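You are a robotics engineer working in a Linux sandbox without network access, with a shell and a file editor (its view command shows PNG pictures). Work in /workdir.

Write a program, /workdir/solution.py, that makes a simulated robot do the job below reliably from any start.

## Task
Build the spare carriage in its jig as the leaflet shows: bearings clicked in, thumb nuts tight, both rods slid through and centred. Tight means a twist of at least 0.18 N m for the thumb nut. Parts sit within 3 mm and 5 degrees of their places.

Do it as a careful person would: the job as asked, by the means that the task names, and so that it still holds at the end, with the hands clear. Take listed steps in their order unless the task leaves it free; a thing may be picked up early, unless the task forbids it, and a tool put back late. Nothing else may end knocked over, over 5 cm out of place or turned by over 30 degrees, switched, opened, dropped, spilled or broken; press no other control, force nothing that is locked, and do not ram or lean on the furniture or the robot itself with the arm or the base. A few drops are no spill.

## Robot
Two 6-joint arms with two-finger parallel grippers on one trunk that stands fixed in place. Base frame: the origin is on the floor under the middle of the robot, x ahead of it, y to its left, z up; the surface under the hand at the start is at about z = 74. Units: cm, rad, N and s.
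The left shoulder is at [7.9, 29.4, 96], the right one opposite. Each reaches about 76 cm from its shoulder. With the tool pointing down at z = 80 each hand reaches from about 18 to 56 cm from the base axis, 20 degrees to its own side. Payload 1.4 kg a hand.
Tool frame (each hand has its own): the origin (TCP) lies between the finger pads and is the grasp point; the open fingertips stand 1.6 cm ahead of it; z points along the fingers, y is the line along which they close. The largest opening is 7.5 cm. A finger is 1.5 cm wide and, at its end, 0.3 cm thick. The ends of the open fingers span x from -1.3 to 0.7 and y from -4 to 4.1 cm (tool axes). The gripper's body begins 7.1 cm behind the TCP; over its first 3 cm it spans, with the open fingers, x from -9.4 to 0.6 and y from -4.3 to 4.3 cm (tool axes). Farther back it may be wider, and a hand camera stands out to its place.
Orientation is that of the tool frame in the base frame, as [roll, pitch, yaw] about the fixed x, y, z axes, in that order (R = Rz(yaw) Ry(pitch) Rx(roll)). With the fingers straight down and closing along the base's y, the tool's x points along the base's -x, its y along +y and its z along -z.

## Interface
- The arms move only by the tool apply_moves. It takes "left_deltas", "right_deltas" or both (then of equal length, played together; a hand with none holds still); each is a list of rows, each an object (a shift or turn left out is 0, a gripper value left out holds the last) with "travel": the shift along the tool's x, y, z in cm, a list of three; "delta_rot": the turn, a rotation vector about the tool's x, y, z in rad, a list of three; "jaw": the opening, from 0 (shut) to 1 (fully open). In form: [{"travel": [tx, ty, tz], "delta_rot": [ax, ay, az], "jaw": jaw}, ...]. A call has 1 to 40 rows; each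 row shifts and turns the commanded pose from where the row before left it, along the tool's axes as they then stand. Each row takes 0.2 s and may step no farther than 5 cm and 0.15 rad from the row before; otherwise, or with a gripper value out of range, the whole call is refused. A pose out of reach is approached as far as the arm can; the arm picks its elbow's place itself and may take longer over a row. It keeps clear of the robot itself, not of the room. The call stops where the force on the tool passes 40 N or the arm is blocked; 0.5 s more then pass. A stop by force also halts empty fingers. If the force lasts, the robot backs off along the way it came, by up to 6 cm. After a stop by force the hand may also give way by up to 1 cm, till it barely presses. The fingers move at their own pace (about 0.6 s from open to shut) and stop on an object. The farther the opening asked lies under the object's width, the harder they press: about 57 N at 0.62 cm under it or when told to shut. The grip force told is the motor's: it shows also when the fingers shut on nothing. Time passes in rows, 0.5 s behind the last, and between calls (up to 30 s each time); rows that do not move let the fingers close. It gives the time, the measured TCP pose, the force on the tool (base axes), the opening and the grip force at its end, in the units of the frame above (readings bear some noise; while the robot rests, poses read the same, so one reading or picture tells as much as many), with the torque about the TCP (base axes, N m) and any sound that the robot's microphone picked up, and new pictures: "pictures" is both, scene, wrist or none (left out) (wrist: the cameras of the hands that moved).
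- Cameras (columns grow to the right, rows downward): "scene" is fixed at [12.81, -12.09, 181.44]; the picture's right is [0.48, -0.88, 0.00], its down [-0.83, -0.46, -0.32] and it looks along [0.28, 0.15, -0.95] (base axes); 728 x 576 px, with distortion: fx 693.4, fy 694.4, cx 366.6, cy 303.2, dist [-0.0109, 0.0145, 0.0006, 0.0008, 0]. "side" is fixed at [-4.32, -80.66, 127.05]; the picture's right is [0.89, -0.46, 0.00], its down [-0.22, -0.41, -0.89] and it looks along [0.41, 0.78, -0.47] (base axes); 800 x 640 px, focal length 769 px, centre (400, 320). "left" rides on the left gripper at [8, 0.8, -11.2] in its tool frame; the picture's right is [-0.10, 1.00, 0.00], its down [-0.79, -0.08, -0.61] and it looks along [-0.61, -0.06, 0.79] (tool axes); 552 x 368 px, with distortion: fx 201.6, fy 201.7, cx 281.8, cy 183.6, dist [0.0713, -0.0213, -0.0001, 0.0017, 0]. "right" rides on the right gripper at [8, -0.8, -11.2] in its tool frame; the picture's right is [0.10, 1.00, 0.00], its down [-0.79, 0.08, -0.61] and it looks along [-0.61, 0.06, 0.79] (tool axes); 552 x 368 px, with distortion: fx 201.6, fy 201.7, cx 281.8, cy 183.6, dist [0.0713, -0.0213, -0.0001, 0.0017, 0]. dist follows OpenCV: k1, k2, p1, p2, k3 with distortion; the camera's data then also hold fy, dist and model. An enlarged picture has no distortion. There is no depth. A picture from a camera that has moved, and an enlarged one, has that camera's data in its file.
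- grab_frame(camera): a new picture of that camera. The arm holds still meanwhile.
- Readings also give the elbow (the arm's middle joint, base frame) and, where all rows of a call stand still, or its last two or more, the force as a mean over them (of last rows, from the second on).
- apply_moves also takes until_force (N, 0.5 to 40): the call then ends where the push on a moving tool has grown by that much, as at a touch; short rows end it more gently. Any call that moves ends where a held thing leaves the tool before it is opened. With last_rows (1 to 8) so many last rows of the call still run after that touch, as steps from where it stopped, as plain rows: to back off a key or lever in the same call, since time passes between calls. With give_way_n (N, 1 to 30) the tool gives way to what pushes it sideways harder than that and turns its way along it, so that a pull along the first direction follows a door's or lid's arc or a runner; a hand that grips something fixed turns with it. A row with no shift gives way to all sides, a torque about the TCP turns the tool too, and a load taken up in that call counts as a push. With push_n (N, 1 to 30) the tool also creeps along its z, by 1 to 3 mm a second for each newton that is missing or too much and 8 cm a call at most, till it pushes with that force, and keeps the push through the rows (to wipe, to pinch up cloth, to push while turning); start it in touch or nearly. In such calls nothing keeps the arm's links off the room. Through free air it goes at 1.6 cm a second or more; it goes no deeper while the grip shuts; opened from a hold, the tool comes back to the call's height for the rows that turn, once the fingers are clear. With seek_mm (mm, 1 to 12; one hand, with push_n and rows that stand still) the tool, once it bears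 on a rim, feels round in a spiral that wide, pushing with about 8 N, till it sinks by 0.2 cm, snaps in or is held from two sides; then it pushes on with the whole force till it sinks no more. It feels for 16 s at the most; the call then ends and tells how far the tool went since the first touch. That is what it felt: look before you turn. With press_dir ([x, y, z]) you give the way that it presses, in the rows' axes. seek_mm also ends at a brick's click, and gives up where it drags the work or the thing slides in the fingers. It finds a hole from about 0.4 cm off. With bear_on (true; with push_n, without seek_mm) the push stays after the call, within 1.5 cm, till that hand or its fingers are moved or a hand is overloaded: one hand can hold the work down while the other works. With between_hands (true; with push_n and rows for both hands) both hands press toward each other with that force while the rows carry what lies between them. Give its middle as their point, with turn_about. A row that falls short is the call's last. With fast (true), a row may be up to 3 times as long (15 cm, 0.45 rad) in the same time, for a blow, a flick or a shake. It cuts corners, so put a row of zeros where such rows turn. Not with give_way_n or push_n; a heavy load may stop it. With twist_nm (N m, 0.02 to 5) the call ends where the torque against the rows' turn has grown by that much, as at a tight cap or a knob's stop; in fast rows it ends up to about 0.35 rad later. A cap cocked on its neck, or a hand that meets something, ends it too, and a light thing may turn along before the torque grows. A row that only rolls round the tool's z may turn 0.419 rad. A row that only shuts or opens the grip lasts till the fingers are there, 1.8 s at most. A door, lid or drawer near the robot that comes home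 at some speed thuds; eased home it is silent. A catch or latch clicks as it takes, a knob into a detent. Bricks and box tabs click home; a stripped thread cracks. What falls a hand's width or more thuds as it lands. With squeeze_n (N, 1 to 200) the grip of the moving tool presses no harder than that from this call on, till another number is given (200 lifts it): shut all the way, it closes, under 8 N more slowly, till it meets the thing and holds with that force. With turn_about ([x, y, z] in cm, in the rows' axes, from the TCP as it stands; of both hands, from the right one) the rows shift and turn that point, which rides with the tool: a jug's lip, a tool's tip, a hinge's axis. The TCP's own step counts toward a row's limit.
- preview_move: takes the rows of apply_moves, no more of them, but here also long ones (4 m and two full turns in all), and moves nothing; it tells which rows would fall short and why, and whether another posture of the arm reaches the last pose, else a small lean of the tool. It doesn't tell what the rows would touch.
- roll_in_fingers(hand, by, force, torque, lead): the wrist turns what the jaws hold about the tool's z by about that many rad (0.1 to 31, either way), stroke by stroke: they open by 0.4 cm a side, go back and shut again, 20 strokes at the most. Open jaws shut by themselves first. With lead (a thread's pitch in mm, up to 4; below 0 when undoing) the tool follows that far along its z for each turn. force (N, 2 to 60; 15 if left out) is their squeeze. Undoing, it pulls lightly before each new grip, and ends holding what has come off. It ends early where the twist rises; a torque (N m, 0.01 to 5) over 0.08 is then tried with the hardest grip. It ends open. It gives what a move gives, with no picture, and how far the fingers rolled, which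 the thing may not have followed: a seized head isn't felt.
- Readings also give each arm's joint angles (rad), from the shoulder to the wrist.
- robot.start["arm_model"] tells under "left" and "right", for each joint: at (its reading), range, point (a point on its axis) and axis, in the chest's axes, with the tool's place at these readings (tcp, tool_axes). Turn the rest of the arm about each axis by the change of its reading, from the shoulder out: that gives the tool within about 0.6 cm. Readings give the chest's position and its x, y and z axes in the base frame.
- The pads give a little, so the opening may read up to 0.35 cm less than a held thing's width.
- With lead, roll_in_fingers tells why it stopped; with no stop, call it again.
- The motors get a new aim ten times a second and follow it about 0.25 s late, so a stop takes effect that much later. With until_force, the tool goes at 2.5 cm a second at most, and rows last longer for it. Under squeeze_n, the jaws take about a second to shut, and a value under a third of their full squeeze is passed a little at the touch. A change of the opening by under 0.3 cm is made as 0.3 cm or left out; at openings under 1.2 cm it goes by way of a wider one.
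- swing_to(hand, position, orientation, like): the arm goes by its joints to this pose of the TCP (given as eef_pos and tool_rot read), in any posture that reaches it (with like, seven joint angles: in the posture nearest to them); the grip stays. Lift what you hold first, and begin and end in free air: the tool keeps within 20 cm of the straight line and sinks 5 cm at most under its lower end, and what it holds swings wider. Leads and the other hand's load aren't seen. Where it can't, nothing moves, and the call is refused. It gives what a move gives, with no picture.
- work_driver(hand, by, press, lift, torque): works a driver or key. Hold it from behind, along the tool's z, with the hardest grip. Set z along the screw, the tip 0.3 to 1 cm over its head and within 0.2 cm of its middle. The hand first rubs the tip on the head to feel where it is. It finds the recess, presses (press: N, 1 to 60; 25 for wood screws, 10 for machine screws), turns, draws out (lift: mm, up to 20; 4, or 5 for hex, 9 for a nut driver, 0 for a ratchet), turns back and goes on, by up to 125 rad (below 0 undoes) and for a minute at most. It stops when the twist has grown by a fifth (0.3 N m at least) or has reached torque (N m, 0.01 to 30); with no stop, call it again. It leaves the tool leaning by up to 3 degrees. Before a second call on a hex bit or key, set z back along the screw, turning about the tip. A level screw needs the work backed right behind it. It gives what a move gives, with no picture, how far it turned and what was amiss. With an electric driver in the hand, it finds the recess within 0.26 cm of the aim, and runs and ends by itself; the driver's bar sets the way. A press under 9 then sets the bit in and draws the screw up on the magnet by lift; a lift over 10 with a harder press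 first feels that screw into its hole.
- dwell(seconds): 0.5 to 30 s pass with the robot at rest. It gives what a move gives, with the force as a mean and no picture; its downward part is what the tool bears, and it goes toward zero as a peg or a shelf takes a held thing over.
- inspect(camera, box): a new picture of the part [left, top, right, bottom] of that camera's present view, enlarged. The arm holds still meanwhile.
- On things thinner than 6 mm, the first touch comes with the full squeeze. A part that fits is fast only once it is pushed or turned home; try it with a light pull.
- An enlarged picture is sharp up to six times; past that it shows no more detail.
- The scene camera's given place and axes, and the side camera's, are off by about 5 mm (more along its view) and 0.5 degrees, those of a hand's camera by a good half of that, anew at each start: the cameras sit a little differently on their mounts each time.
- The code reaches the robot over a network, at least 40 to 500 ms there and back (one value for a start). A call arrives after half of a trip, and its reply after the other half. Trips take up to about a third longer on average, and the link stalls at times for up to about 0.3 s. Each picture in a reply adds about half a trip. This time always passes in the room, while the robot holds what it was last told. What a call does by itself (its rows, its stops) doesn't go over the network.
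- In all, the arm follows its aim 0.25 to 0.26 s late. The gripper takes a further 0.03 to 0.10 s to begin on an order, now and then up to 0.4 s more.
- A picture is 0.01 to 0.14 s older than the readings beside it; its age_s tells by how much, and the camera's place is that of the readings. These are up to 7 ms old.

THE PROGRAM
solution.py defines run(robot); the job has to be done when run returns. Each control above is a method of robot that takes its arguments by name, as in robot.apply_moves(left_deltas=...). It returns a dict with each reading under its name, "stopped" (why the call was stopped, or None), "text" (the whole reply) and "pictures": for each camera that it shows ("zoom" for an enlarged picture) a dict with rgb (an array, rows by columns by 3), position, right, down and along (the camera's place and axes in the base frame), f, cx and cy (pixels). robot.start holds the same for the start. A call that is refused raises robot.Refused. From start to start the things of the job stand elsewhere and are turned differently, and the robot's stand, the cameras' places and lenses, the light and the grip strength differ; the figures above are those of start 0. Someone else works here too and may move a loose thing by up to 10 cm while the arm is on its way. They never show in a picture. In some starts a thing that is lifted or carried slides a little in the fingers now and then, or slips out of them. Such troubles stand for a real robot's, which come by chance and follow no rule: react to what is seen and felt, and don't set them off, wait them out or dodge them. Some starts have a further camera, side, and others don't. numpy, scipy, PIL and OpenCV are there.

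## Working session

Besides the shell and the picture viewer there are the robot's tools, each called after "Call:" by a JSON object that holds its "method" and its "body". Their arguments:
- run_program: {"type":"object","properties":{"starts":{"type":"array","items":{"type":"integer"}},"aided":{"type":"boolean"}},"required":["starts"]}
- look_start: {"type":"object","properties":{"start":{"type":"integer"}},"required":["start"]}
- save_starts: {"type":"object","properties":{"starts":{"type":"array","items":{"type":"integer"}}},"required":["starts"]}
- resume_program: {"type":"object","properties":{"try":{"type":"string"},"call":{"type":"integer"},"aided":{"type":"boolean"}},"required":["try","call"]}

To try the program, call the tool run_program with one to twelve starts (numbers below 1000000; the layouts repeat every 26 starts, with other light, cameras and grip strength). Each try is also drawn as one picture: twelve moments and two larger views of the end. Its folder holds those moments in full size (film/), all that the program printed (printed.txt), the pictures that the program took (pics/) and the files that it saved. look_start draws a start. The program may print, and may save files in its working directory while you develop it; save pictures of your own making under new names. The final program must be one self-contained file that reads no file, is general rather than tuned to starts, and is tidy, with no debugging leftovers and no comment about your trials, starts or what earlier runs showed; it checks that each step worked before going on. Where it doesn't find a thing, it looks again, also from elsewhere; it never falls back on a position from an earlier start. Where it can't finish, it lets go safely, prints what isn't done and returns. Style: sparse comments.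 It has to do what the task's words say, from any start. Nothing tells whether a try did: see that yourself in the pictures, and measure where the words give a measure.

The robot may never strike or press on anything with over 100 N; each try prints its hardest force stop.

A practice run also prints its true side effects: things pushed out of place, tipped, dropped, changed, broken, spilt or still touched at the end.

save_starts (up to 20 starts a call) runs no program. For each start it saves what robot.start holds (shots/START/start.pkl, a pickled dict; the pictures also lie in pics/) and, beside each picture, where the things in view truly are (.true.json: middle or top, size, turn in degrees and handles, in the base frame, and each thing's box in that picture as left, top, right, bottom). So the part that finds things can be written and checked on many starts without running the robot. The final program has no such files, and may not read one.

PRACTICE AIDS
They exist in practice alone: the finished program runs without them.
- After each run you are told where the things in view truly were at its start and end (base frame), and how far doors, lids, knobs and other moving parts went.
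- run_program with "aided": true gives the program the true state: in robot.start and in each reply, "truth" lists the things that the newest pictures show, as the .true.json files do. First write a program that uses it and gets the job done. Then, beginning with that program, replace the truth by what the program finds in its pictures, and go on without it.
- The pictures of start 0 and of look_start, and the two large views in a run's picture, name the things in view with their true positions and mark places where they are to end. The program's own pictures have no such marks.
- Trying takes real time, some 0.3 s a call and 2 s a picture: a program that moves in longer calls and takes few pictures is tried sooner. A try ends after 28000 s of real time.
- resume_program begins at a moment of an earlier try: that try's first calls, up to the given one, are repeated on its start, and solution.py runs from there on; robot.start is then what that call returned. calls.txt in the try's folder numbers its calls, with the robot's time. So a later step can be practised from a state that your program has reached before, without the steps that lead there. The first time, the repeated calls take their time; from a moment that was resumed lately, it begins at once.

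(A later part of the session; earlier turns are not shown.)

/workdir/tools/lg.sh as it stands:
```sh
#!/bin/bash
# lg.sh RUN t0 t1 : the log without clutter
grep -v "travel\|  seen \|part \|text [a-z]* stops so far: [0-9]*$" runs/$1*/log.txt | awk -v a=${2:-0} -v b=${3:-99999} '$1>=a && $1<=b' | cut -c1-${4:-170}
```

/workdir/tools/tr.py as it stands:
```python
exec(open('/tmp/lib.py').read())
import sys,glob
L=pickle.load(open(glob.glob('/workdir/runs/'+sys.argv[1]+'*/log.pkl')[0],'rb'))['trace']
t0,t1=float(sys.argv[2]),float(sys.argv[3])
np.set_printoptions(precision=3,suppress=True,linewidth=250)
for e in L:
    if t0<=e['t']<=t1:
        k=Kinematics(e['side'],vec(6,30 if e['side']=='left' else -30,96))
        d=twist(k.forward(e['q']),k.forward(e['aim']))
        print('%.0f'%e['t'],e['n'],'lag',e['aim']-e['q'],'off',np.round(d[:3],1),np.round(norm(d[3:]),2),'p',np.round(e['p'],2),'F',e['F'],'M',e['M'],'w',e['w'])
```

```bash
cd /workdir && bash tools/lg.sh 027_start7285 94 215 230 | grep -v "register"; python3 tools/tr.py 027_start7285 125 141 | cut -c1-220 | tail -8
```

```text
    94 c49 fixtures [('jig', 0.0, array([53.58, -7.37])), ('parts board', 0.83, array([53.  , 18.25])), ('cover rest', 0.88, array([39.75,  8.5 ])), ('rod rest', 0.77, array([ 49.75, -28.75])), ('leaflet', 0.92, array([70., -5.]))
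    94 c49 CHECKPOINT bearing call 49
    94 c49 plan bearing [63.34 -4.42 74.75] [ 0.99 -0.14 -0.  ] right margin 1.00 merit 1.29 z [ 0.11  0.78 -0.62] y [-0.99  0.14  0.  ]
   117 c53 glimpse 0.84 471 [ 0.22 -0.14 -0.01]
   117 c53 plan bearing [63.19 -4.19 74.75] [-0.99  0.1   0.  ] right margin None merit 2.46 z [ 0.64 -0.07 -0.77] y [0.1  0.99 0.  ]
   125 c55 glimpse 0.82 533 [-0.26  0.09 -0.04]
   125 c55 plan bearing [63.78 -4.32 74.75] [ 0.99 -0.14 -0.  ] right margin 1.00 merit 0.44 z [ 0.21  0.66 -0.72] y [-0.95  0.31  0.  ]
   132 c57 glimpse 0.86 456 [ 0.13 -0.16  0.03]
   132 c57 plan bearing [63.3  -3.93 74.75] [ 1.   -0.09  0.  ] right margin 1.00 merit 0.73 z [ 0.07  0.79 -0.62] y [-1.    0.09  0.  ]
   137 c60 measure bearing 0.68 228 [ 0.6  -0.    0.01] [ 1.   -0.08 -0.01]
   140 c62    text right stopped in row 2 (right hand): the force on the tool passed its limit at 40 N (the readings are from after the stop); the commanded pose is now the measured one
   140 c63 SETBACK stopped in row 2 (right hand): the force on the tool passed its limit at 40 N (the readings are from after the stop); the commanded pose is now the measured one
   147 c66 plan bearing [45.38  4.72 74.75] [-0.22  0.98 -0.  ] right margin 1.00 merit 2.38 z [ 0.25  0.06 -0.97] y [-0.22  0.98  0.  ]
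   155 c68 refit parts board [0.18 0.95] 64 own 0.95 64 [1.11 0.3  0.05 0.02 0.01 0.11]
   155 c68 refit cover [0.71 0.72 0.7  0.71 0.71 0.71] 152 own 0.78 139 [ 0.28  0.06 -0.23  0.07  0.07  0.25]
   155 c68 plan bearing [45.8   4.53 74.75] [-0.23  0.97 -0.  ] right margin 1.00 merit 2.37 z [ 0.25  0.06 -0.97] y [-0.23  0.97  0.  ]
   160 c71 measure bearing 0.86 144 [-0.17 -0.02  0.06] [-0.22  0.98 -0.  ]
   171 c78 at grip [0.19 0.16 0.39]
   173 c79 shut 2.37 of 2.40
   175 c81 held bearing 0.88 123 1 [-0.06  0.03  0.06  0.2  -0.17 -0.  ] w 2.37
   175 c81 CHECKPOINT held call 81
   180 c83 sight right doubt 0.16 sup 0.96 756 [0.15 0.36 0.35 0.08 0.02 0.18]
   180 c84 held bearing 0.94 109 1 [ 0.04 -0.01 -0.06 -0.33  4.49 -0.22] w 2.37
   183 c86 held bearing 0.83 136 1 [ 0.02 -0.03 -0.02 -1.04 -1.51 -0.64] w 2.37
   183 c87 line up [ 1.19  0.71 -0.23]
   189 c90 held bearing 0.88 155 1 [-0.09  0.03  0.13  0.33 -8.24  0.11] w 2.37
   189 c91 line up [ 1.27  0.87 -0.3 ]
   194 c94 held bearing 0.85 145 1 [ 0.06 -0.   -0.1  -1.64 -1.27 -1.02] w 2.37
   194 c95 line up [ 1.33  0.78 -0.63]
   197 c96    text right stopped in row 2 (right hand): the force on the tool passed its limit at 40 N (the readings are from after the stop); the commanded pose is now the measured one
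   197 c97 SETBACK stopped in row 2 (right hand): the force on the tool passed its limit at 40 N (the readings are from after the stop); the commanded pose is now the measured one
   204 c101 held bearing 0.92 144 1 [-0.01  0.01  0.01 -0.43 -1.86 -0.17] w 2.37
   204 c101 stage [40.27 -7.02 75.9 ] [-0.04  1.    0.05]
125 29 lag [ 0.009  0.028 -0.026 -0.007  0.012  0.014] off [ 0.3  0.6 -0.6] 0.01 p [62.74 -4.   81.27] F [-10.3, -7.2, 0.7] M [-0.02, 0.04, 0.07] w 3.29
132 21 lag [-0.009  0.032 -0.026  0.024 -0.013 -0.016] off [-0.1 -0.4 -1.2] 0.02 p [63.54 -4.97 81.67] F [-15.9, -2.3, 0.5] M [-0.02, -0.11, -0.1] w 4.39
135 5 lag [-0.007  0.035 -0.038  0.028 -0.013 -0.014] off [-0.1 -0.3 -0.9] 0.02 p [63.09 -4.91 78.76] F [-15.6, -1.0, 1.1] M [-0.06, -0.05, -0.1] w 3.08
137 2 lag [ 0.008  0.     0.017 -0.031 -0.    -0.   ] off [ 0.   0.5 -0.3] 0.02 p [63.3  -4.73 77.61] F [6.8, 0.1, 0.9] M [-0.01, 0.14, 0.0] w 3.08
139 2 lag [-0.007  0.061 -0.04   0.08  -0.005 -0.007] off [-1.5 -0.7 -2.9] 0.1 p [65.19 -4.41 79.59] F [-11.1, 0.2, 3.3] M [0.0, 0.01, -0.1] w 3.08
140 2 lag [-0.004  0.04  -0.041  0.083  0.039  0.01 ] off [-1.2 -1.  -1.9] 0.1 p [63.48 -4.67 77.01] F [12.5, 0.9, -1.3] M [-0.06, 0.16, 0.03] w 3.08
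```

```bash
cd /workdir && bash tools/lg.sh 027_start7285 1625 1700 200; bash tools/lg.sh 027_start7294 1715 1772 200; bash tools/lg.sh 027_start7289 1831 2277 200 | grep -v "register\|sight" | cut -c1-190 | head -120
```

```text
  1627 c789 turn -3.50 False did [-0.03  0.02  2.79] at [ 0.54 -0.36 -0.31] [-0.15, -0.31, 0.09] 2.42
  1638 c794 seen at nut [0.81 0.39 0.83] 114 [ 0.22 -0.05  0.23 -0.15  0.53  0.46]
  1641 c795 regrip [-0.22 -0.16 -0.04] 2.46
  1648 c796 turn -3.50 True did [-0.03  0.01  2.82] at [ 0.44 -0.15 -0.28] [-0.22, 0.19, 0.47] 2.46
  1658 c800 seen at nut [0.84 0.43 0.86] 115 [ 0.24 -0.05  0.21 -0.71  0.81 -0.42]
  1660 c801 regrip [-0.12 -0.19 -0.05] 2.46
  1667 c806 tighten [0.24 0.18 0.09 0.18 0.16]
  1671 c807    text right stopped in row 9 (right hand): the held thing left the tool; the commanded pose is now the measured one
  1671 c808 turn -3.31 True did [ 0.06 -0.02 -0.91] at [ 1.11  1.39 -0.26] [-0.02, 0.02, 0.02] 0.00
  1678 c812 seen at nut [0.77 0.43 0.77] 115 [ 0.25 -0.04  0.15 -0.3   1.46 -0.69]
  1681 c813 regrip [-0.23 -0.21 -0.05] 2.46
  1691 c820 tighten [0.19 0.16 0.21 0.23 0.39 0.45 0.49]
  1696 c823 CHECKPOINT rod call 823
  1696 c823 plan rod [ 51.76 -27.86  76.  ] [-0.41  0.91  0.  ] right margin 1.00 merit 2.71 z [ 0.23 -0.52 -0.82] y [0.91 0.41 0.  ]
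  1716 c1021 turn -2.28 False did [-0.02 -0.   -2.27] at [-0.01 -0.07 -0.08] [0.0, 0.07, 0.09] 2.45
  1724 c1025 seen at nut [0.97 0.26 0.97] 108 [ 0.04 -0.21  0.14  0.91  0.11  1.74]
  1726 c1026 regrip [ 0.02 -0.06 -0.13] 2.48
  1731 c1027 turn -2.28 False did [-0.02 -0.   -2.27] at [-0.04 -0.06 -0.05] [0.03, 0.15, 0.13] 2.48
  1738 c1031 seen at nut [0.91 0.27 0.94] 109 [ 0.03 -0.23  0.07  0.99  0.11  2.17]
  1740 c1032 regrip [-0.03 -0.   -0.12] 2.44
  1745 c1037 tighten [0.11 0.11 0.08 0.11 0.11]
  1750 c1038    text right stopped in row 20 (right hand): the held thing left the tool; the commanded pose is now the measured one
  1750 c1039 turn -2.08 True did [ 0.02 -0.06 -2.12] at [ 1.08 -1.6   0.42] [0.0, -0.01, -0.01] 0.00
  1758 c1043 seen at nut [0.91 0.25 0.9 ] 96 [ 0.01 -0.23  0.01  1.02  0.18  1.45]
  1760 c1044 regrip [-0.04  0.06 -0.08] 2.45
  1766 c1050 tighten [0.18 0.27 0.37 0.43 0.52 0.54]
  1770 c1053 CHECKPOINT rod call 1053
  1770 c1053 plan rod [ 48.41 -36.15  76.  ] [-0.5   0.87  0.  ] right margin 1.00 merit 2.49 z [ 0.29 -0.5  -0.82] y [0.87 0.5  0.  ]
  1831 c946 CHECKPOINT rod call 946
  1831 c946 plan rod [ 46.94 -18.52  76.  ] [-0.1   0.99  0.  ] right margin 1.00 merit 2.46 z [-0.06  0.57 -0.82] y [-0.99 -0.1   0.  ]
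  1835 c949 refit rod [0.32 0.41 0.81] 615 own 0.85 198 [ 0.48 -0.   -0.18 -0.15  0.11  1.3 ]
  1835 c949 plan rod [ 47.42 -18.52  76.  ] [-0.13  0.99  0.  ] right margin 1.00 merit 2.43 z [-0.07  0.57 -0.82] y [-0.99 -0.13  0.  ]
  1840 c952 refit rod [0.74 0.72 0.71 0.73 0.37 0.31] 440 own 0.84 141 [ 0.08 -0.04  0.03 -0.16 -0.13  0.06]
  1848 c957 at grip [-0.1  -0.05 -0.17]
  1852 c959 shut 0.67 of 0.80
  1854 c961 held rod 0.49 75 rear 0.12 44.68 tip moved [-0.1   0.05  0.07] w 0.67
  1854 c961 CHECKPOINT held call 961
  1860 c965 held rod 0.83 81 rear 0.00 75.36 tip moved [ 0.   -0.04  0.  ] w 0.67
  1866 c969   tip [(np.float64(0.02), 59, 11), (np.float64(0.2), 38, 11), (np.float64(0.52), 69, 11)]
  1866 c969 held rod 0.83 94 rear -0.04 72.77 tip moved [ 0.02 -0.03 -0.04] w 0.67
  1866 c970 line up [ 0.13 -0.2   0.16] [-0.31 -0.01  0.1 ]
  1875 c975 lined 0 [-0.04  0.03 -0.04]
  1877 c976   feel 0 1.16 0.03 0.00 lead 0.15 [0.6, -0.2, 2.2]
  1880 c978 fed -12.65 to -12.60 spin 0.000 force 0.0 [0.09 0.   0.1 ] [0.009, 0.023, -0.02, -0.028, 0.013, 0.012] [-5.6, -2.9, 2.1] [0.03, 0.11, 0.16] 
  1882 c979 fed -11.58 to -11.40 spin 0.000 force 0.0 [-0.04 -0.    0.14] [0.01, 0.028, -0.028, -0.027, 0.008, 0.007] [-6.9, -2.4, 1.7] [-0.01, 0.09, 0.09] 
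  1885 c980 fed -10.17 to -10.20 spin 0.000 force 0.0 [-0.   -0.    0.11] [0.008, 0.027, -0.026, -0.026, 0.006, 0.007] [-10.3, -2.8, 2.3] [0.0, 0.01, 0.11] 
  1888 c982 fed -9.26 to -9.20 spin 0.000 force 0.0 [-0.02 -0.    0.05] [0.008, 0.028, -0.031, -0.023, 0.0, 0.009] [-7.2, -2.3, 1.8] [-0.02, 0.05, 0.05] 
  1890 c983 fed -8.46 to -8.30 spin 0.000 force 0.0 [-0.01 -0.    0.03] [0.012, 0.025, -0.026, -0.029, 0.006, 0.012] [-7.2, -3.2, 1.7] [-0.02, 0.06, 0.08] 
  1893 c985 fed -7.66 to -7.60 spin 0.000 force 0.0 [ 0.02  0.   -0.05] [0.01, 0.023, -0.028, -0.026, 0.003, 0.012] [-11.3, -4.2, 1.7] [0.01, -0.04, 0.11] 
  1896 c986 fed -7.38 to -7.36 spin 0.000 force 1.0 [-0.03 -0.   -0.05] [0.017, 0.021, -0.028, -0.015, -0.01, 0.009] [-7.0, -2.9, 0.8] [-0.05, 0.0, 0.13] 
  1898 c987 fed -7.27 to -7.08 spin 0.000 force 1.0 [-0.08 -0.   -0.03] [0.019, 0.023, -0.027, -0.006, -0.012, 0.011] [-9.5, -4.7, 1.4] [0.06, -0.07, 0.18] 
  1900 c988 fed -7.20 to -6.97 spin 0.000 force 2.0 [-0.09 -0.    0.  ] [0.026, 0.026, -0.036, -0.003, -0.03, 0.014] [-9.9, -6.7, 0.9] [0.14, -0.14, 0.25] 
  1902 c989 fed -7.16 to -6.90 spin 0.000 force 3.0 [-0.06 -0.    0.02] [0.034, 0.023, -0.03, -0.017, -0.043, 0.016] [-9.2, -7.4, 1.1] [0.12, -0.03, 0.29] 
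  1905 c990 fed -7.11 to -6.86 spin 0.000 force 4.0 [-0.02 -0.    0.03] [0.041, 0.022, -0.031, -0.037, -0.058, 0.016] [-10.1, -8.6, 1.8] [0.2, -0.01, 0.44] 
  1907 c991 fed -7.06 to -6.81 spin 0.007 force 5.0 [-0.   -0.    0.05] [0.047, 0.023, -0.035, -0.024, -0.111, 0.021] [-12.0, -10.6, 0.8] [0.02, -0.1, 0.31] 
  1910 c992 fed -7.52 to -7.46 spin 0.014 force 0.0 [-0.02 -0.   -0.02] [-0.01, 0.026, -0.038, 0.02, -0.037, -0.011] [-11.4, -1.3, 0.2] [-0.16, -0.11, -0.13] 
  1912 c993 fed -8.44 to -8.32 spin 0.014 force 0.0 [ 0.01 -0.   -0.05] [-0.007, 0.023, -0.032, 0.015, -0.03, -0.013] [-9.6, -1.3, -0.3] [-0.14, -0.07, -0.13] 
  1915 c995 fed -7.60 to -7.60 spin 0.007 force 0.0 [-0.09 -0.   -0.01] [0.011, 0.028, -0.034, 0.01, 0.009, 0.015] [-11.2, -3.9, 1.4] [0.03, -0.11, 0.09] 
  1917 c996 fed -7.25 to -7.30 spin 0.000 force 1.0 [-0.1 -0.   0. ] [0.016, 0.026, -0.03, -0.002, -0.006, 0.013] [-11.0, -5.0, 1.0] [0.05, -0.11, 0.13] 
  1919 c997 fed -7.18 to -6.95 spin 0.000 force 1.0 [-0.1 -0.  -0. ] [0.021, 0.03, -0.038, 0.0, -0.006, 0.018] [-12.0, -6.2, 0.8] [0.14, -0.1, 0.24] 
  1922 c998 fed -7.10 to -6.88 spin 0.000 force 2.0 [-0.11 -0.    0.04] [0.027, 0.031, -0.039, -0.006, -0.022, 0.018] [-10.2, -5.2, 1.6] [0.18, -0.06, 0.24] 
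  1924 c999 fed -7.06 to -6.80 spin 0.000 force 3.0 [-0.05 -0.    0.03] [0.035, 0.026, -0.031, -0.036, -0.037, 0.021] [-13.3, -7.7, 0.4] [0.09, -0.1, 0.3] 
  1926 c1000 fed -6.98 to -6.76 spin 0.007 force 4.0 [-0.06 -0.    0.07] [0.041, 0.028, -0.039, -0.019, -0.072, 0.023] [-12.8, -9.3, 0.3] [0.14, -0.08, 0.41] 
  1928 c1001 fed -6.90 to -6.68 spin 0.007 force 5.0 [-0.03 -0.    0.08] [0.048, 0.025, -0.034, -0.03, -0.088, 0.024] [-13.1, -11.2, 0.7] [0.11, -0.07, 0.42] 
  1931 c1002 fed -7.40 to -7.30 spin 0.014 force 0.0 [-0.04 -0.   -0.  ] [-0.009, 0.026, -0.034, 0.01, -0.035, -0.011] [-13.4, -1.6, -0.4] [-0.12, -0.06, -0.12] 
  1933 c1003 fed -7.96 to -8.20 spin 0.021 force 0.0 [ 0.02  0.   -0.23] [-0.01, 0.024, -0.044, 0.036, -0.021, -0.019] [-9.0, -1.2, 0.6] [-0.04, -0.13, -0.15] 
  1936 c1005 fed -7.55 to -7.63 spin 0.021 force 1.0 [-0.18 -0.   -0.04] [0.021, 0.028, -0.045, 0.017, -0.029, 0.011] [-11.7, -5.1, -0.8] [-0.04, -0.13, 0.03] 
  1939 c1006 fed -7.25 to -7.25 spin 0.014 force 1.0 [-0.17 -0.   -0.02] [0.019, 0.027, -0.037, 0.007, -0.039, 0.016] [-10.1, -5.0, 0.4] [-0.04, -0.14, 0.06] 
  1941 c1007 fed -7.17 to -6.95 spin 0.014 force 1.0 [-0.12 -0.    0.12] [0.022, 0.029, -0.037, -0.0, -0.042, 0.02] [-9.1, -5.7, 1.6] [0.06, -0.07, 0.24] 
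  1943 c1008 fed -7.11 to -6.87 spin 0.021 force 2.0 [-0.11 -0.    0.18] [0.029, 0.027, -0.033, -0.013, -0.059, 0.022] [-12.2, -6.1, 1.6] [-0.02, -0.1, 0.24] 
  1946 c1009 fed -7.06 to -6.81 spin 0.021 force 3.0 [-0.13 -0.    0.1 ] [0.036, 0.029, -0.04, -0.011, -0.074, 0.022] [-11.2, -9.0, 1.3] [-0.03, -0.12, 0.33] 
  1948 c1010 fed -6.98 to -6.76 spin 0.021 force 4.0 [-0.11 -0.    0.09] [0.043, 0.029, -0.043, -0.013, -0.089, 0.024] [-10.4, -9.7, 0.5] [-0.02, -0.08, 0.34] 
  1950 c1011 fed -6.91 to -6.68 spin 0.021 force 5.0 [-0.05 -0.    0.18] [0.051, 0.02, -0.024, -0.039, -0.103, 0.028] [-13.9, -10.3, 1.4] [0.0, -0.04, 0.33] 
  1953 c1012 fed -7.28 to -7.31 spin 0.000 force 0.0 [0.02 0.   0.04] [-0.007, -0.042, 0.018, -0.033, -0.029, -0.006] [11.0, 2.9, -2.6] [-0.16, 0.07, -0.05] 
  1955 c1013 fed -7.72 to -8.08 spin 0.000 force 0.0 [ 0.1   0.01 -0.06] [-0.011, -0.044, 0.014, -0.014, -0.019, -0.016] [11.2, 3.5, -2.8] [-0.1, 0.04, -0.08] 
  1958 c1015 fed -7.38 to -7.57 spin -0.007 force 1.0 [-0.08 -0.   -0.04] [0.016, -0.038, 0.007, -0.027, 0.001, 0.013] [10.8, 0.0, -2.5] [0.06, 0.11, 0.17] 
  1960 c1016 fed -7.36 to -7.08 spin -0.014 force 1.0 [-0.07 -0.   -0.  ] [0.024, -0.036, 0.01, -0.041, 0.003, 0.019] [9.7, -0.3, -1.4] [0.13, 0.1, 0.29] 
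  1963 c1017 fed -7.32 to -7.06 spin -0.014 force 2.0 [-0.07 -0.    0.  ] [0.03, -0.036, 0.006, -0.043, -0.014, 0.018] [10.9, -0.9, -1.7] [0.06, 0.13, 0.28] 
  1965 c1018 fed -7.22 to -7.02 spin -0.007 force 3.0 [-0.09 -0.    0.02] [0.036, -0.036, 0.007, -0.05, -0.031, 0.018] [7.2, -4.9, -1.8] [0.18, 0.05, 0.44] 
  1968 c1019 fed -7.18 to -6.92 spin -0.014 force 4.0 [-0.09 -0.    0.04] [0.044, -0.036, 0.006, -0.059, -0.048, 0.021] [10.1, -5.0, -2.0] [0.11, 0.1, 0.38] 
  1970 c1020 fed -7.14 to -6.88 spin -0.014 force 5.0 [-0.09 -0.    0.06] [0.051, -0.035, 0.001, -0.06, -0.064, 0.022] [12.7, -3.9, -1.5] [0.04, 0.09, 0.4] 
  1972 c1021 fed -7.48 to -7.54 spin -0.007 force 0.0 [-0.03 -0.    0.02] [-0.008, -0.033, -0.003, -0.009, -0.03, -0.01] [4.7, 2.0, -3.5] [-0.15, -0.12, -0.09] 
  1975 c1022 fed -7.94 to -8.28 spin -0.007 force 0.0 [ 0.05  0.   -0.11] [-0.01, -0.047, 0.018, -0.019, -0.015, -0.013] [11.7, 4.1, -3.7] [-0.03, 0.16, -0.11] 
  1977 c1023 fed -8.33 to -8.90 spin -0.007 force 0.0 [ 0.05  0.   -0.13] [-0.013, -0.047, 0.014, -0.01, -0.014, -0.015] [11.8, 4.3, -3.1] [-0.05, 0.14, -0.08] 
  1979 c1024 fed -9.45 to -9.80 spin -0.007 force 0.0 [-0.    0.   -0.16] [-0.01, -0.048, 0.019, -0.022, -0.013, -0.013] [10.7, 2.9, -3.2] [-0.07, 0.09, -0.07] 
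  1981 c1025 fed -10.58 to -10.80 spin -0.007 force 0.0 [-0.07 -0.   -0.13] [-0.01, -0.046, 0.008, -0.01, -0.009, -0.014] [10.7, 2.2, -3.9] [-0.05, 0.06, -0.09] 
  1984 c1026 fed -11.91 to -12.00 spin 0.000 force 0.0 [-0.08 -0.   -0.12] [-0.011, -0.047, 0.006, 0.017, -0.01, -0.011] [10.0, 2.4, -4.3] [-0.04, -0.06, -0.09] 
  1986 c1027 fed -13.28 to -13.20 spin 0.000 force 0.0 [-0.13 -0.01 -0.08] [-0.01, -0.047, 0.006, 0.011, -0.013, -0.01] [8.1, 3.2, -4.9] [-0.09, -0.09, -0.03] 
  1993 c1033   tip [(np.float64(0.02), 66, 13), (np.float64(0.18), 41, 13), (np.float64(0.68), 75, 12)]
  1993 c1033 held rod 0.82 93 rear -0.04 66.72 tip moved [ 0.01 -0.23 -0.06] w 0.67
  1993 c1034 line up [0.05 0.06 0.19] [-1.01 -0.04  1.26]
  2000 c1037 lined 0 [ 0.    0.   -0.04]
  2002 c1038   feel 0 -0.09 -0.57 0.40 lead 0.15 [-10.9, -4.9, 2.5]
  2006 c1039   feel 0 0.21 -0.23 -0.20 lead 0.57 [12.2, -2.3, -4.6]
  2008 c1040   feel 0.10 0.23 -0.39 -0.01 lead 0.50 [-11.2, -7.3, 4.3]
  2011 c1041   feel -0.10 0.44 0.22 -0.08 lead 0.57 [0.1, -1.0, -5.8]
  2014 c1042   feel 0.20 1.79 -0.05 -0.07 lead 0.60 [0.2, -0.6, 3.5]
  2017 c1044 fed -12.68 to -12.60 spin -0.007 force 0.0 [ 0.02  0.   -0.06] [0.012, -0.045, 0.018, -0.031, 0.023, 0.012] [6.8, 0.0, -3.4] [0.1, 0.04, 0.17] 
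  2019 c1045 fed -11.42 to -11.40 spin -0.014 force 0.0 [0.01 0.   0.03] [0.009, -0.043, 0.013, -0.027, 0.018, 0.01] [11.3, 0.6, -3.6] [0.02, 0.1, 0.12] 
  2022 c1046 fed -10.30 to -10.20 spin -0.014 force 0.0 [-0.07 -0.   -0.07] [0.012, 0.03, 0.004, -0.019, 0.022, 0.01] [-1.2, -1.6, 4.2] [0.13, 0.1, 0.15] 
  2025 c1048 fed -9.23 to -9.20 spin -0.014 force 0.0 [-0.   -0.    0.04] [0.01, 0.029, 0.006, -0.021, 0.016, 0.011] [0.3, -0.9, 3.7] [0.05, 0.08, 0.08] 
  2027 c1049 fed -8.34 to -8.30 spin -0.014 force 0.0 [-0.06 -0.   -0.  ] [0.009, 0.031, 0.006, -0.021, 0.013, 0.009] [1.2, -1.4, 2.5] [0.03, 0.09, 0.08] 
  2030 c1051 fed -7.43 to -7.60 spin -0.007 force 0.0 [0.08 0.   0.1 ] [0.008, 0.026, -0.023, -0.026, 0.014, 0.01] [-8.0, -4.1, 2.4] [0.01, 0.08, 0.12] 
  2032 c1052 fed -6.83 to -7.13 spin 0.000 force 1.0 [0.05 0.   0.13] [0.012, 0.024, -0.023, 0.011, 0.002, 0.007] [-10.0, -4.2, 1.4] [0.03, -0.08, 0.06] 
  2035 c1053 fed -5.97 to -6.53 spin 0.000 force 1.0 [0.09 0.   0.13] [0.007, 0.021, -0.015, 0.008, -0.003, 0.01] [-9.6, -3.8, 1.2] [0.01, -0.14, 0.02] 
  2037 c1054 fed -5.74 to -5.82 spin 0.000 force 0.0 [0.1  0.   0.12] [0.008, 0.026, -0.022, -0.006, 0.014, 0.009] [-11.0, -3.7, 2.8] [0.06, -0.08, 0.2] 
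  2042 c1057 CHECKPOINT let go call 1057
  2042 c1057 shift right [ 0.31  0.59 -0.75] [-0.21  5.73  0.  ]
  2053 c1064 at grip [-0.03 -0.07 -0.05]
  2055 c1065 shut 0.70
  2057 c1066 fed -5.37 to -4.44 spin -0.014 force 0.0 [ 0.07  0.   -0.09] [0.025, 0.029, 0.014, -0.034, 0.022, 0.02] [-0.1, -4.1, 6.9] [0.2, 0.09, 0.39] 
  2059 c1067 fed -5.34 to -4.07 spin -0.007 force 0.0 [ 0.09  0.   -0.13] [0.029, 0.031, -0.03, -0.037, 0.017, 0.023] [-9.8, -6.7, 4.7] [0.17, -0.01, 0.4] 
  2062 c1068 fed -5.31 to -4.04 spin -0.007 force 0.0 [ 0.03 -0.   -0.28] [0.027, 0.034, -0.034, -0.032, 0.01, 0.022] [-12.7, -6.7, 4.1] [0.2, -0.1, 0.43] 
  2064 c1069 fed -4.99 to -4.01 spin 0.000 force 0.0 [ 0.07 -0.   -0.03] [0.018, 0.034, -0.03, -0.037, -0.003, 0.021] [-12.2, -5.0, 3.3] [0.01, -0.02, 0.28] 
  2066 c1070 fed -4.97 to -3.69 spin 0.000 force 0.0 [ 0.06 -0.   -0.03] [0.024, 0.036, -0.035, -0.037, 0.002, 0.026] [-10.4, -6.1, 4.0] [0.02, -0.01, 0.39] 
  2068 c1071 fed -4.83 to -3.67 spin 0.000 force 0.0 [ 0.11 -0.    0.04] [0.022, 0.034, -0.03, -0.039, 0.002, 0.022] [-13.5, -6.3, 3.9] [0.05, -0.11, 0.36] 
  2071 c1072 fed -4.82 to -3.53 spin 0.000 force 0.0 [ 0.12 -0.    0.04] [0.025, 0.034, -0.03, -0.042, 0.004, 0.024] [-8.5, -5.4, 3.6] [-0.03, -0.01, 0.4] 
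  2073 c1073 fed -4.81 to -3.52 spin 0.000 force 0.0 [ 0.13 -0.   -0.02] [0.026, 0.035, -0.036, -0.033, 0.009, 0.025] [-11.1, -5.4, 3.1] [0.13, -0.13, 0.45] 
  2075 c1074 fed -4.79 to -3.51 spin 0.000 force 0.0 [ 0.13 -0.   -0.01] [0.026, 0.034, -0.033, -0.035, 0.01, 0.025] [-11.5, -6.1, 4.6] [0.11, -0.14, 0.41] 
  2078 c1075 fed -4.78 to -3.49 spin 0.000 force 0.0 [ 0.12 -0.   -0.03] [0.026, 0.034, -0.034, -0.035, 0.011, 0.024] [-9.5, -6.5, 4.1] [0.11, -0.03, 0.43] 
  2080 c1076 fed -4.78 to -3.48 spin 0.000 force 0.0 [ 0.12 -0.   -0.03] [0.027, 0.034, -0.034, -0.035, 0.011, 0.024] [-10.8, -5.9, 3.6] [0.12, -0.11, 0.4] 
  2082 c1077 fed -4.78 to -3.48 spin 0.000 force 0.0 [ 0.13 -0.   -0.04] [0.026, 0.034, -0.033, -0.036, 0.009, 0.025] [-11.7, -6.3, 4.5] [0.13, -0.1, 0.46] 
  2084 c1078 fed -4.79 to -3.48 spin 0.000 force 0.0 [ 0.11 -0.   -0.08] [0.026, 0.035, -0.036, -0.032, 0.01, 0.025] [-12.4, -6.5, 3.2] [0.06, -0.11, 0.43] 
  2087 c1079 fed -4.79 to -3.49 spin 0.000 force 0.0 [ 0.11 -0.   -0.08] [0.026, 0.035, -0.035, -0.033, 0.01, 0.025] [-9.9, -6.1, 3.3] [0.12, -0.11, 0.42] 
  2089 c1080 fed -4.78 to -3.49 spin 0.000 force 0.0 [ 0.11 -0.   -0.08] [0.025, 0.035, -0.035, -0.034, 0.01, 0.025] [-10.1, -5.1, 3.5] [0.09, -0.09, 0.41] 
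  2091 c1081 fed -4.77 to -3.48 spin 0.000 force 0.0 [ 0.11 -0.   -0.07] [0.025, 0.034, -0.035, -0.033, 0.01, 0.026] [-8.1, -5.0, 4.4] [0.07, -0.02, 0.35] 
  2103 c1087   end -1 2.00 0.16 16.20
  2103 c1088   end 1 2.00 0.88 2.99
  2107 c1091   end -1 2.00 0.12 24.47
  2107 c1092   end 1 2.00 0.04 10.54
  2107 c1092 offset -4.70
  2107 c1092 shift right [ 0.31  0.59 -0.75] [-0.17  4.69  0.  ]
  2127 c1103 at grip [-0.05  0.02 -0.1 ]
  2129 c1104 shut 0.70
  2132 c1105 fed -4.55 to -3.40 spin -0.014 force 0.0 [-0.01 -0.   -0.09] [0.031, 0.039, 0.016, -0.048, 0.025, 0.025] [-2.5, -5.4, 7.6] [0.16, 0.14, 0.36] 
  2134 c1106 fed -4.53 to -3.25 spin -0.014 force 0.0 [-0.01 -0.   -0.09] [0.033, 0.04, 0.015, -0.048, 0.025, 0.025] [0.6, -5.1, 6.8] [0.16, 0.12, 0.4] 
  2136 c1107 fed -4.53 to -3.23 spin -0.014 force 0.0 [-0.01 -0.   -0.1 ] [0.034, 0.04, 0.014, -0.048, 0.025, 0.026] [-2.0, -5.0, 7.7] [0.15, 0.13, 0.36] 
  2139 c1108 fed -4.52 to -3.23 spin -0.014 force 0.0 [-0.   -0.   -0.11] [0.033, 0.04, 0.014, -0.047, 0.023, 0.025] [0.0, -4.7, 6.5] [0.14, 0.14, 0.36] 
  2141 c1109 fed -4.52 to -3.22 spin -0.014 force 0.0 [-0.03 -0.   -0.15] [0.032, 0.041, 0.014, -0.048, 0.021, 0.024] [1.8, -4.5, 6.6] [0.13, 0.14, 0.39] 
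  2143 c1110 fed -4.53 to -3.22 spin -0.014 force 0.0 [-0.02 -0.   -0.16] [0.032, 0.041, 0.012, -0.046, 0.02, 0.026] [1.5, -5.4, 6.6] [0.16, 0.13, 0.39] 
  2146 c1111 fed -4.52 to -3.23 spin -0.014 force 0.0 [-0.03 -0.   -0.17] [0.032, 0.04, 0.013, -0.048, 0.021, 0.025] [-1.9, -5.2, 7.1] [0.14, 0.13, 0.37] 
  2148 c1112 fed -4.51 to -3.22 spin -0.014 force 0.0 [-0.04 -0.   -0.19] [0.03, 0.041, 0.013, -0.047, 0.015, 0.023] [0.3, -4.3, 6.8] [0.19, 0.14, 0.43] 
  2150 c1113 fed -4.51 to -3.21 spin -0.014 force 0.0 [-0.04 -0.   -0.19] [0.03, 0.041, 0.012, -0.046, 0.015, 0.021] [-2.7, -5.4, 6.8] [0.17, 0.07, 0.38] 
  2153 c1114 fed -4.51 to -3.21 spin -0.014 force 0.0 [-0.04 -0.   -0.19] [0.031, 0.041, 0.011, -0.045, 0.016, 0.023] [-5.4, -6.2, 6.9] [0.13, 0.07, 0.36] 
  2155 c1115 fed -4.51 to -3.21 spin -0.014 force 0.0 [-0.05 -0.   -0.2 ] [0.03, 0.041, 0.011, -0.045, 0.015, 0.023] [-3.3, -5.2, 7.5] [0.14, 0.13, 0.38] 
  2157 c1116 fed -4.51 to -3.21 spin -0.014 force 0.0 [-0.04 -0.   -0.2 ] [0.031, 0.04, 0.011, -0.044, 0.016, 0.023] [-1.5, -5.0, 6.7] [0.15, 0.09, 0.33] 
  2159 c1117 fed -4.50 to -3.21 spin -0.014 force 0.0 [-0.03 -0.   -0.2 ] [0.03, 0.04, 0.011, -0.044, 0.015, 0.021] [-2.7, -5.9, 6.0] [0.17, 0.12, 0.38] 
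  2162 c1118 fed -4.51 to -3.20 spin -0.014 force 0.0 [-0.03 -0.   -0.2 ] [0.031, 0.04, 0.012, -0.045, 0.015, 0.021] [-2.8, -5.7, 6.7] [0.15, 0.15, 0.41] 
```

```bash
cd /workdir && bash tools/lg.sh 027_start7289 2163 2440 200 | grep -v "register\|sight" | cut -c1-175 | head -75; for r in 6242 7280 7283 7285 7294 7296 7301; do echo -n "$r: "; awk '/ shift /{if(n)printf "%d ",n; n=0; s=1} / fed /{if(s)n++} /CHECKPOINT/{if(s&&n){printf "%d | ",n}; s=0;n=0} END{print n}' runs/027_start$r/log.txt; done
```

```text
  2164 c1119 fed -4.50 to -3.21 spin -0.014 force 0.0 [-0.02 -0.   -0.22] [0.031, 0.04, 0.011, -0.043, 0.015, 0.022] [0.8, -5.0, 6.1] [0.13, 0.11, 0.37] 
  2166 c1120 fed -4.50 to -3.20 spin -0.014 force 0.0 [-0.02 -0.   -0.28] [0.031, 0.041, 0.009, -0.04, 0.017, 0.022] [-1.2, -5.9, 7.8] [0.18, 0.04, 0.3] 
  2178 c1126   end -1 2.00 -0.08 16.57
  2178 c1127   end 1 2.00 0.52 1.27
  2182 c1130   end -1 2.00 -0.12 20.53
  2182 c1131   end 1 2.00 1.32 3.13
  2186 c1134   end -1 2.00 0.00 40.45
  2186 c1135   end 1 2.00 -0.12 4.51
  2186 c1135 offset -4.51
  2186 c1135 shift right [ 0.31  0.59 -0.75] [-0.16  4.51  0.  ]
  2205 c1144 at grip [ 0.1  -0.02  0.11]
  2207 c1145 shut 0.70
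  2209 c1146 fed -3.47 to -3.21 spin -0.014 force 0.0 [ 0.01  0.   -0.02] [0.015, 0.04, 0.01, -0.027, 0.028, 0.015] [-0.6, -1.7, 5.4] [0.16, 0.1, 0.19] 
  2211 c1147 fed -3.34 to -2.17 spin -0.014 force 0.0 [ 0.02  0.   -0.08] [0.032, 0.042, 0.009, -0.041, 0.036, 0.026] [0.1, -5.1, 7.4] [0.2, 0.13, 0.38] 
  2214 c1148 fed -3.32 to -2.04 spin -0.014 force 0.0 [ 0.04 -0.   -0.11] [0.032, 0.043, 0.011, -0.046, 0.028, 0.026] [-0.1, -5.2, 8.2] [0.12, 0.14, 0.42] 
  2216 c1149 fed -3.30 to -2.02 spin -0.014 force 0.0 [ 0.03 -0.   -0.12] [0.031, 0.043, 0.012, -0.048, 0.026, 0.026] [0.0, -5.2, 7.0] [0.15, 0.16, 0.42] 
  2218 c1150 fed -3.30 to -2.00 spin -0.014 force 0.0 [ 0.06 -0.   -0.19] [0.03, 0.045, 0.008, -0.04, 0.021, 0.026] [-1.3, -5.8, 7.8] [0.16, 0.11, 0.45] 
  2221 c1151 fed -2.83 to -2.00 spin -0.007 force 0.0 [ 0.09 -0.   -0.01] [0.021, 0.044, -0.026, -0.037, 0.014, 0.021] [-12.3, -4.8, 4.0] [0.05, 0.08, 0.22] 
  2223 c1152 fed -2.20 to -1.53 spin 0.000 force 0.0 [0.11 0.   0.  ] [0.017, 0.043, -0.025, -0.036, 0.012, 0.019] [-11.8, -5.3, 4.7] [0.07, 0.0, 0.14] 
  2226 c1153 fed -1.44 to -0.90 spin 0.000 force 0.0 [ 0.03 -0.   -0.  ] [0.014, 0.047, -0.034, -0.025, 0.008, 0.015] [-10.3, -4.5, 3.4] [-0.02, 0.04, 0.2] 
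  2228 c1154 fed -1.08 to -0.14 spin 0.000 force 0.0 [ 0.09 -0.   -0.01] [0.022, 0.045, -0.026, -0.042, 0.015, 0.023] [-12.0, -5.7, 5.1] [0.02, 0.01, 0.27] 
  2230 c1155 fed -0.77 to 0.22 spin 0.000 force 0.0 [ 0.07 -0.    0.01] [0.023, 0.045, -0.026, -0.046, 0.016, 0.021] [-11.8, -6.0, 4.4] [0.07, 0.05, 0.23] 
  2233 c1156 fed -0.00 to 0.53 spin 0.000 force 0.0 [ 0. -0. -0.] [0.014, 0.046, -0.029, 0.007, 0.01, 0.016] [-10.7, -4.4, 3.7] [0.03, -0.03, 0.15] 
  2245 c1162   end -1 2.00 -0.32 11.37
  2245 c1163   end 1 2.00 -0.36 19.25
  2245 c1163 offset -0.35
  2245 c1163 shift right [ 0.31  0.59 -0.75] [-0.01  0.35  0.  ]
  2260 c1169 at grip [ 0.11 -0.02  0.  ]
  2263 c1170 shut 0.70
  2265 c1171 fed -0.02 to 0.10 spin -0.007 force 0.0 [-0.04 -0.   -0.  ] [0.013, 0.037, 0.007, -0.022, 0.027, 0.014] [-0.6, -1.6, 4.2] [0.14, 0.11, 0.21] 
  2277 c1177   end -1 2.00 -0.04 11.93
  2277 c1178   end 1 2.00 -0.12 21.67
  2277 c1178 offset -0.09
  2277 c1178 CHECKPOINT rod call 1178
  2277 c1178 plan rod [ 43.13 -19.13  76.  ] [-0.13  0.99  0.  ] right margin 1.00 merit 2.76 z [-0.07  0.57 -0.82] y [-0.99 -0.13  0.  ]
  2285 c1181 refit rod [0.71 0.72 0.72 0.8  0.62 0.36] 416 own 0.84 194 [-0.11  0.15 -0.16  0.18 -0.62 -0.21]
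  2285 c1181 plan rod [ 43.02 -18.98  76.  ] [-0.12  0.99  0.  ] right margin 1.00 merit 2.76 z [-0.07  0.57 -0.82] y [-0.99 -0.12  0.  ]
  2290 c1184 refit rod [0.66 0.68 0.6  0.42 0.37 0.27] 320 own 0.84 135 [ 0.    0.12  0.03  0.41 -0.64 -0.  ]
  2299 c1189 at grip [-0.08 -0.01 -0.01]
  2300 c1190 shut 0.67 of 0.80
  2302 c1192 held rod 0.68 76 rear -0.08 49.10 tip moved [ 0.07  0.03 -0.05] w 0.67
  2302 c1192 CHECKPOINT held call 1192
  2306 c1195 held rod 0.80 74 rear 0.00 71.25 tip moved [-0. -0.  0.] w 0.67
  2312 c1199   tip [(np.float64(-0.02), 69, 12), (np.float64(0.22), 44, 12), (np.float64(0.32), 54, 12)]
  2312 c1199 held rod 0.58 93 rear 0.00 41.74 tip moved [ 0.03 -0.01  0.03] w 0.67
  2312 c1200 line up [-0.02  0.06  0.31] [0.15 0.01 0.18]
  2318 c1203 lined 0 [ 0.03 -0.02  0.01]
  2321 c1204   feel 0 0.50 0.07 0.09 lead 0.15 [-11.4, -4.0, 1.6]
  2323 c1205   feel 0 0.98 0.06 -0.03 lead 0.44 [0.6, -0.5, 1.6]
  2326 c1207 fed -12.59 to -12.60 spin 0.000 force 0.0 [-0.05 -0.   -0.27] [0.01, 0.02, -0.029, -0.015, 0.021, 0.01] [-7.5, -2.0, 0.9] [0.14, 0.07, 0.12] 
  2328 c1208 fed -11.56 to -11.40 spin 0.000 force 0.0 [-0.09 -0.01 -0.04] [0.01, 0.029, -0.041, -0.009, 0.01, 0.005] [-10.0, -2.9, -0.2] [0.05, 0.04, 0.06] 
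  2331 c1209 fed -10.42 to -10.20 spin 0.000 force 0.0 [-0.02 -0.    0.11] [0.012, 0.034, -0.051, -0.001, 0.007, 0.007] [-10.7, -3.9, -0.1] [0.02, 0.04, 0.07] 
  2334 c1211 fed -9.26 to -9.20 spin 0.000 force 0.0 [-0.04 -0.    0.04] [0.009, 0.027, -0.035, -0.013, 0.002, 0.009] [-12.2, -2.3, 1.5] [0.01, 0.02, 0.09] 
  2336 c1212 fed -8.61 to -8.30 spin 0.000 force 0.0 [-0.03 -0.   -0.  ] [0.014, 0.025, -0.035, -0.02, 0.004, 0.013] [-8.2, -2.6, 0.7] [0.02, 0.12, 0.08] 
  2339 c1214 fed -7.70 to -7.60 spin 0.000 force 0.0 [-0.06 -0.    0.05] [0.012, 0.027, -0.038, -0.018, 0.001, 0.009] [-12.5, -3.8, -1.1] [0.01, 0.04, 0.1] 
  2341 c1215 fed -7.18 to -7.40 spin 0.000 force 1.0 [ 0.02 -0.    0.02] [0.013, 0.019, -0.027, -0.03, -0.047, 0.008] [-12.0, -4.4, 0.4] [-0.23, 0.02, 0.03] 
  2344 c1216 fed -6.78 to -6.88 spin 0.007 force 1.0 [-0.03 -0.   -0.01] [0.014, 0.025, -0.042, 0.017, -0.044, 0.009] [-12.1, -4.2, -1.2] [-0.19, -0.1, 0.0] 
  2346 c1217 fed -6.31 to -6.48 spin 0.007 force 1.0 [-0.06 -0.    0.  ] [0.013, 0.023, -0.036, 0.012, -0.044, 0.006] [-12.7, -4.8, -0.6] [-0.14, -0.16, 0.01] 
  2348 c1218 fed -6.30 to -6.16 spin 0.000 force 0.0 [-0.04 -0.   -0.  ] [0.014, 0.025, -0.035, -0.003, -0.029, 0.009] [-9.7, -3.8, -1.0] [-0.07, -0.04, 0.02] 
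  2353 c1221 CHECKPOINT let go call 1221
  2353 c1221 shift right [-0.02  0.57 -0.82] [-0.23  6.31  0.  ]
  2362 c1227 at grip [-0.01 -0.   -0.11]
  2365 c1228 shut 0.70
  2367 c1229 fed -6.10 to -5.01 spin -0.007 force 0.0 [-0.05 -0.   -0.  ] [0.031, -0.003, 0.01, -0.041, 0.029, 0.027] [5.6, -4.9, 4.0] [0.32, 0.09, 0.3] 
  2369 c1230 fed -4.88 to -4.80 spin 0.000 force 0.0 [0.06 0.   0.14] [0.009, 0.031, -0.032, -0.025, 0.018, 0.008] [-9.6, -2.7, 1.5] [0.07, 0.07, 0.18] 
  2372 c1231 fed -3.72 to -3.58 spin 0.000 force 0.0 [-0.03 -0.    0.14] [0.009, 0.035, -0.04, -0.019, 0.018, 0.006] [-12.1, -4.2, 2.0] [0.1, 0.01, 0.18] 
  2374 c1232 fed -2.68 to -2.42 spin -0.007 force 0.0 [ 0.03 -0.    0.18] [0.012, 0.028, -0.023, -0.038, 0.019, 0.011] [-13.0, -3.4, 1.4] [0.11, -0.03, 0.19] 
  2376 c1233 fed -1.64 to -1.38 spin -0.007 force 0.0 [ 0.01 -0.    0.16] [0.012, 0.028, -0.022, -0.038, 0.02, 0.01] [-12.3, -3.7, 1.8] [0.09, 0.0, 0.2] 
  2378 c1234 fed -0.53 to -0.34 spin -0.007 force 0.0 [-0.01 -0.    0.16] [0.01, 0.03, -0.027, -0.033, 0.019, 0.008] [-13.2, -4.5, 1.2] [0.08, -0.01, 0.16] 
  2381 c1235 fed 0.05 to 0.19 spin 0.000 force 0.0 [ 0.03 -0.    0.2 ] [0.009, 0.031, -0.03, -0.031, 0.018, 0.01] [-12.4, -4.3, 0.5] [0.07, 0.03, 0.15] 
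  2392 c1241   end -1 2.00 -0.20 20.43
  2392 c1242   end 1 2.00 -0.24 25.07
  2392 c1242 offset -0.17
  2392 c1242 shift right [-0.02  0.57 -0.82] [-0.01  0.17  0.  ]
  2409 c1250 at grip [0.21 0.07 0.16]
6242: 6 2 | 6 | 0
7280: 8 | 7 | 0
7283: 7 2 | 9 | 0
7285: 8 | 7 | 0
7294: 7 | 9 | 0
7296: 9 | 16 3 | 0
7301: 8 3 2 | 10 | 0
```

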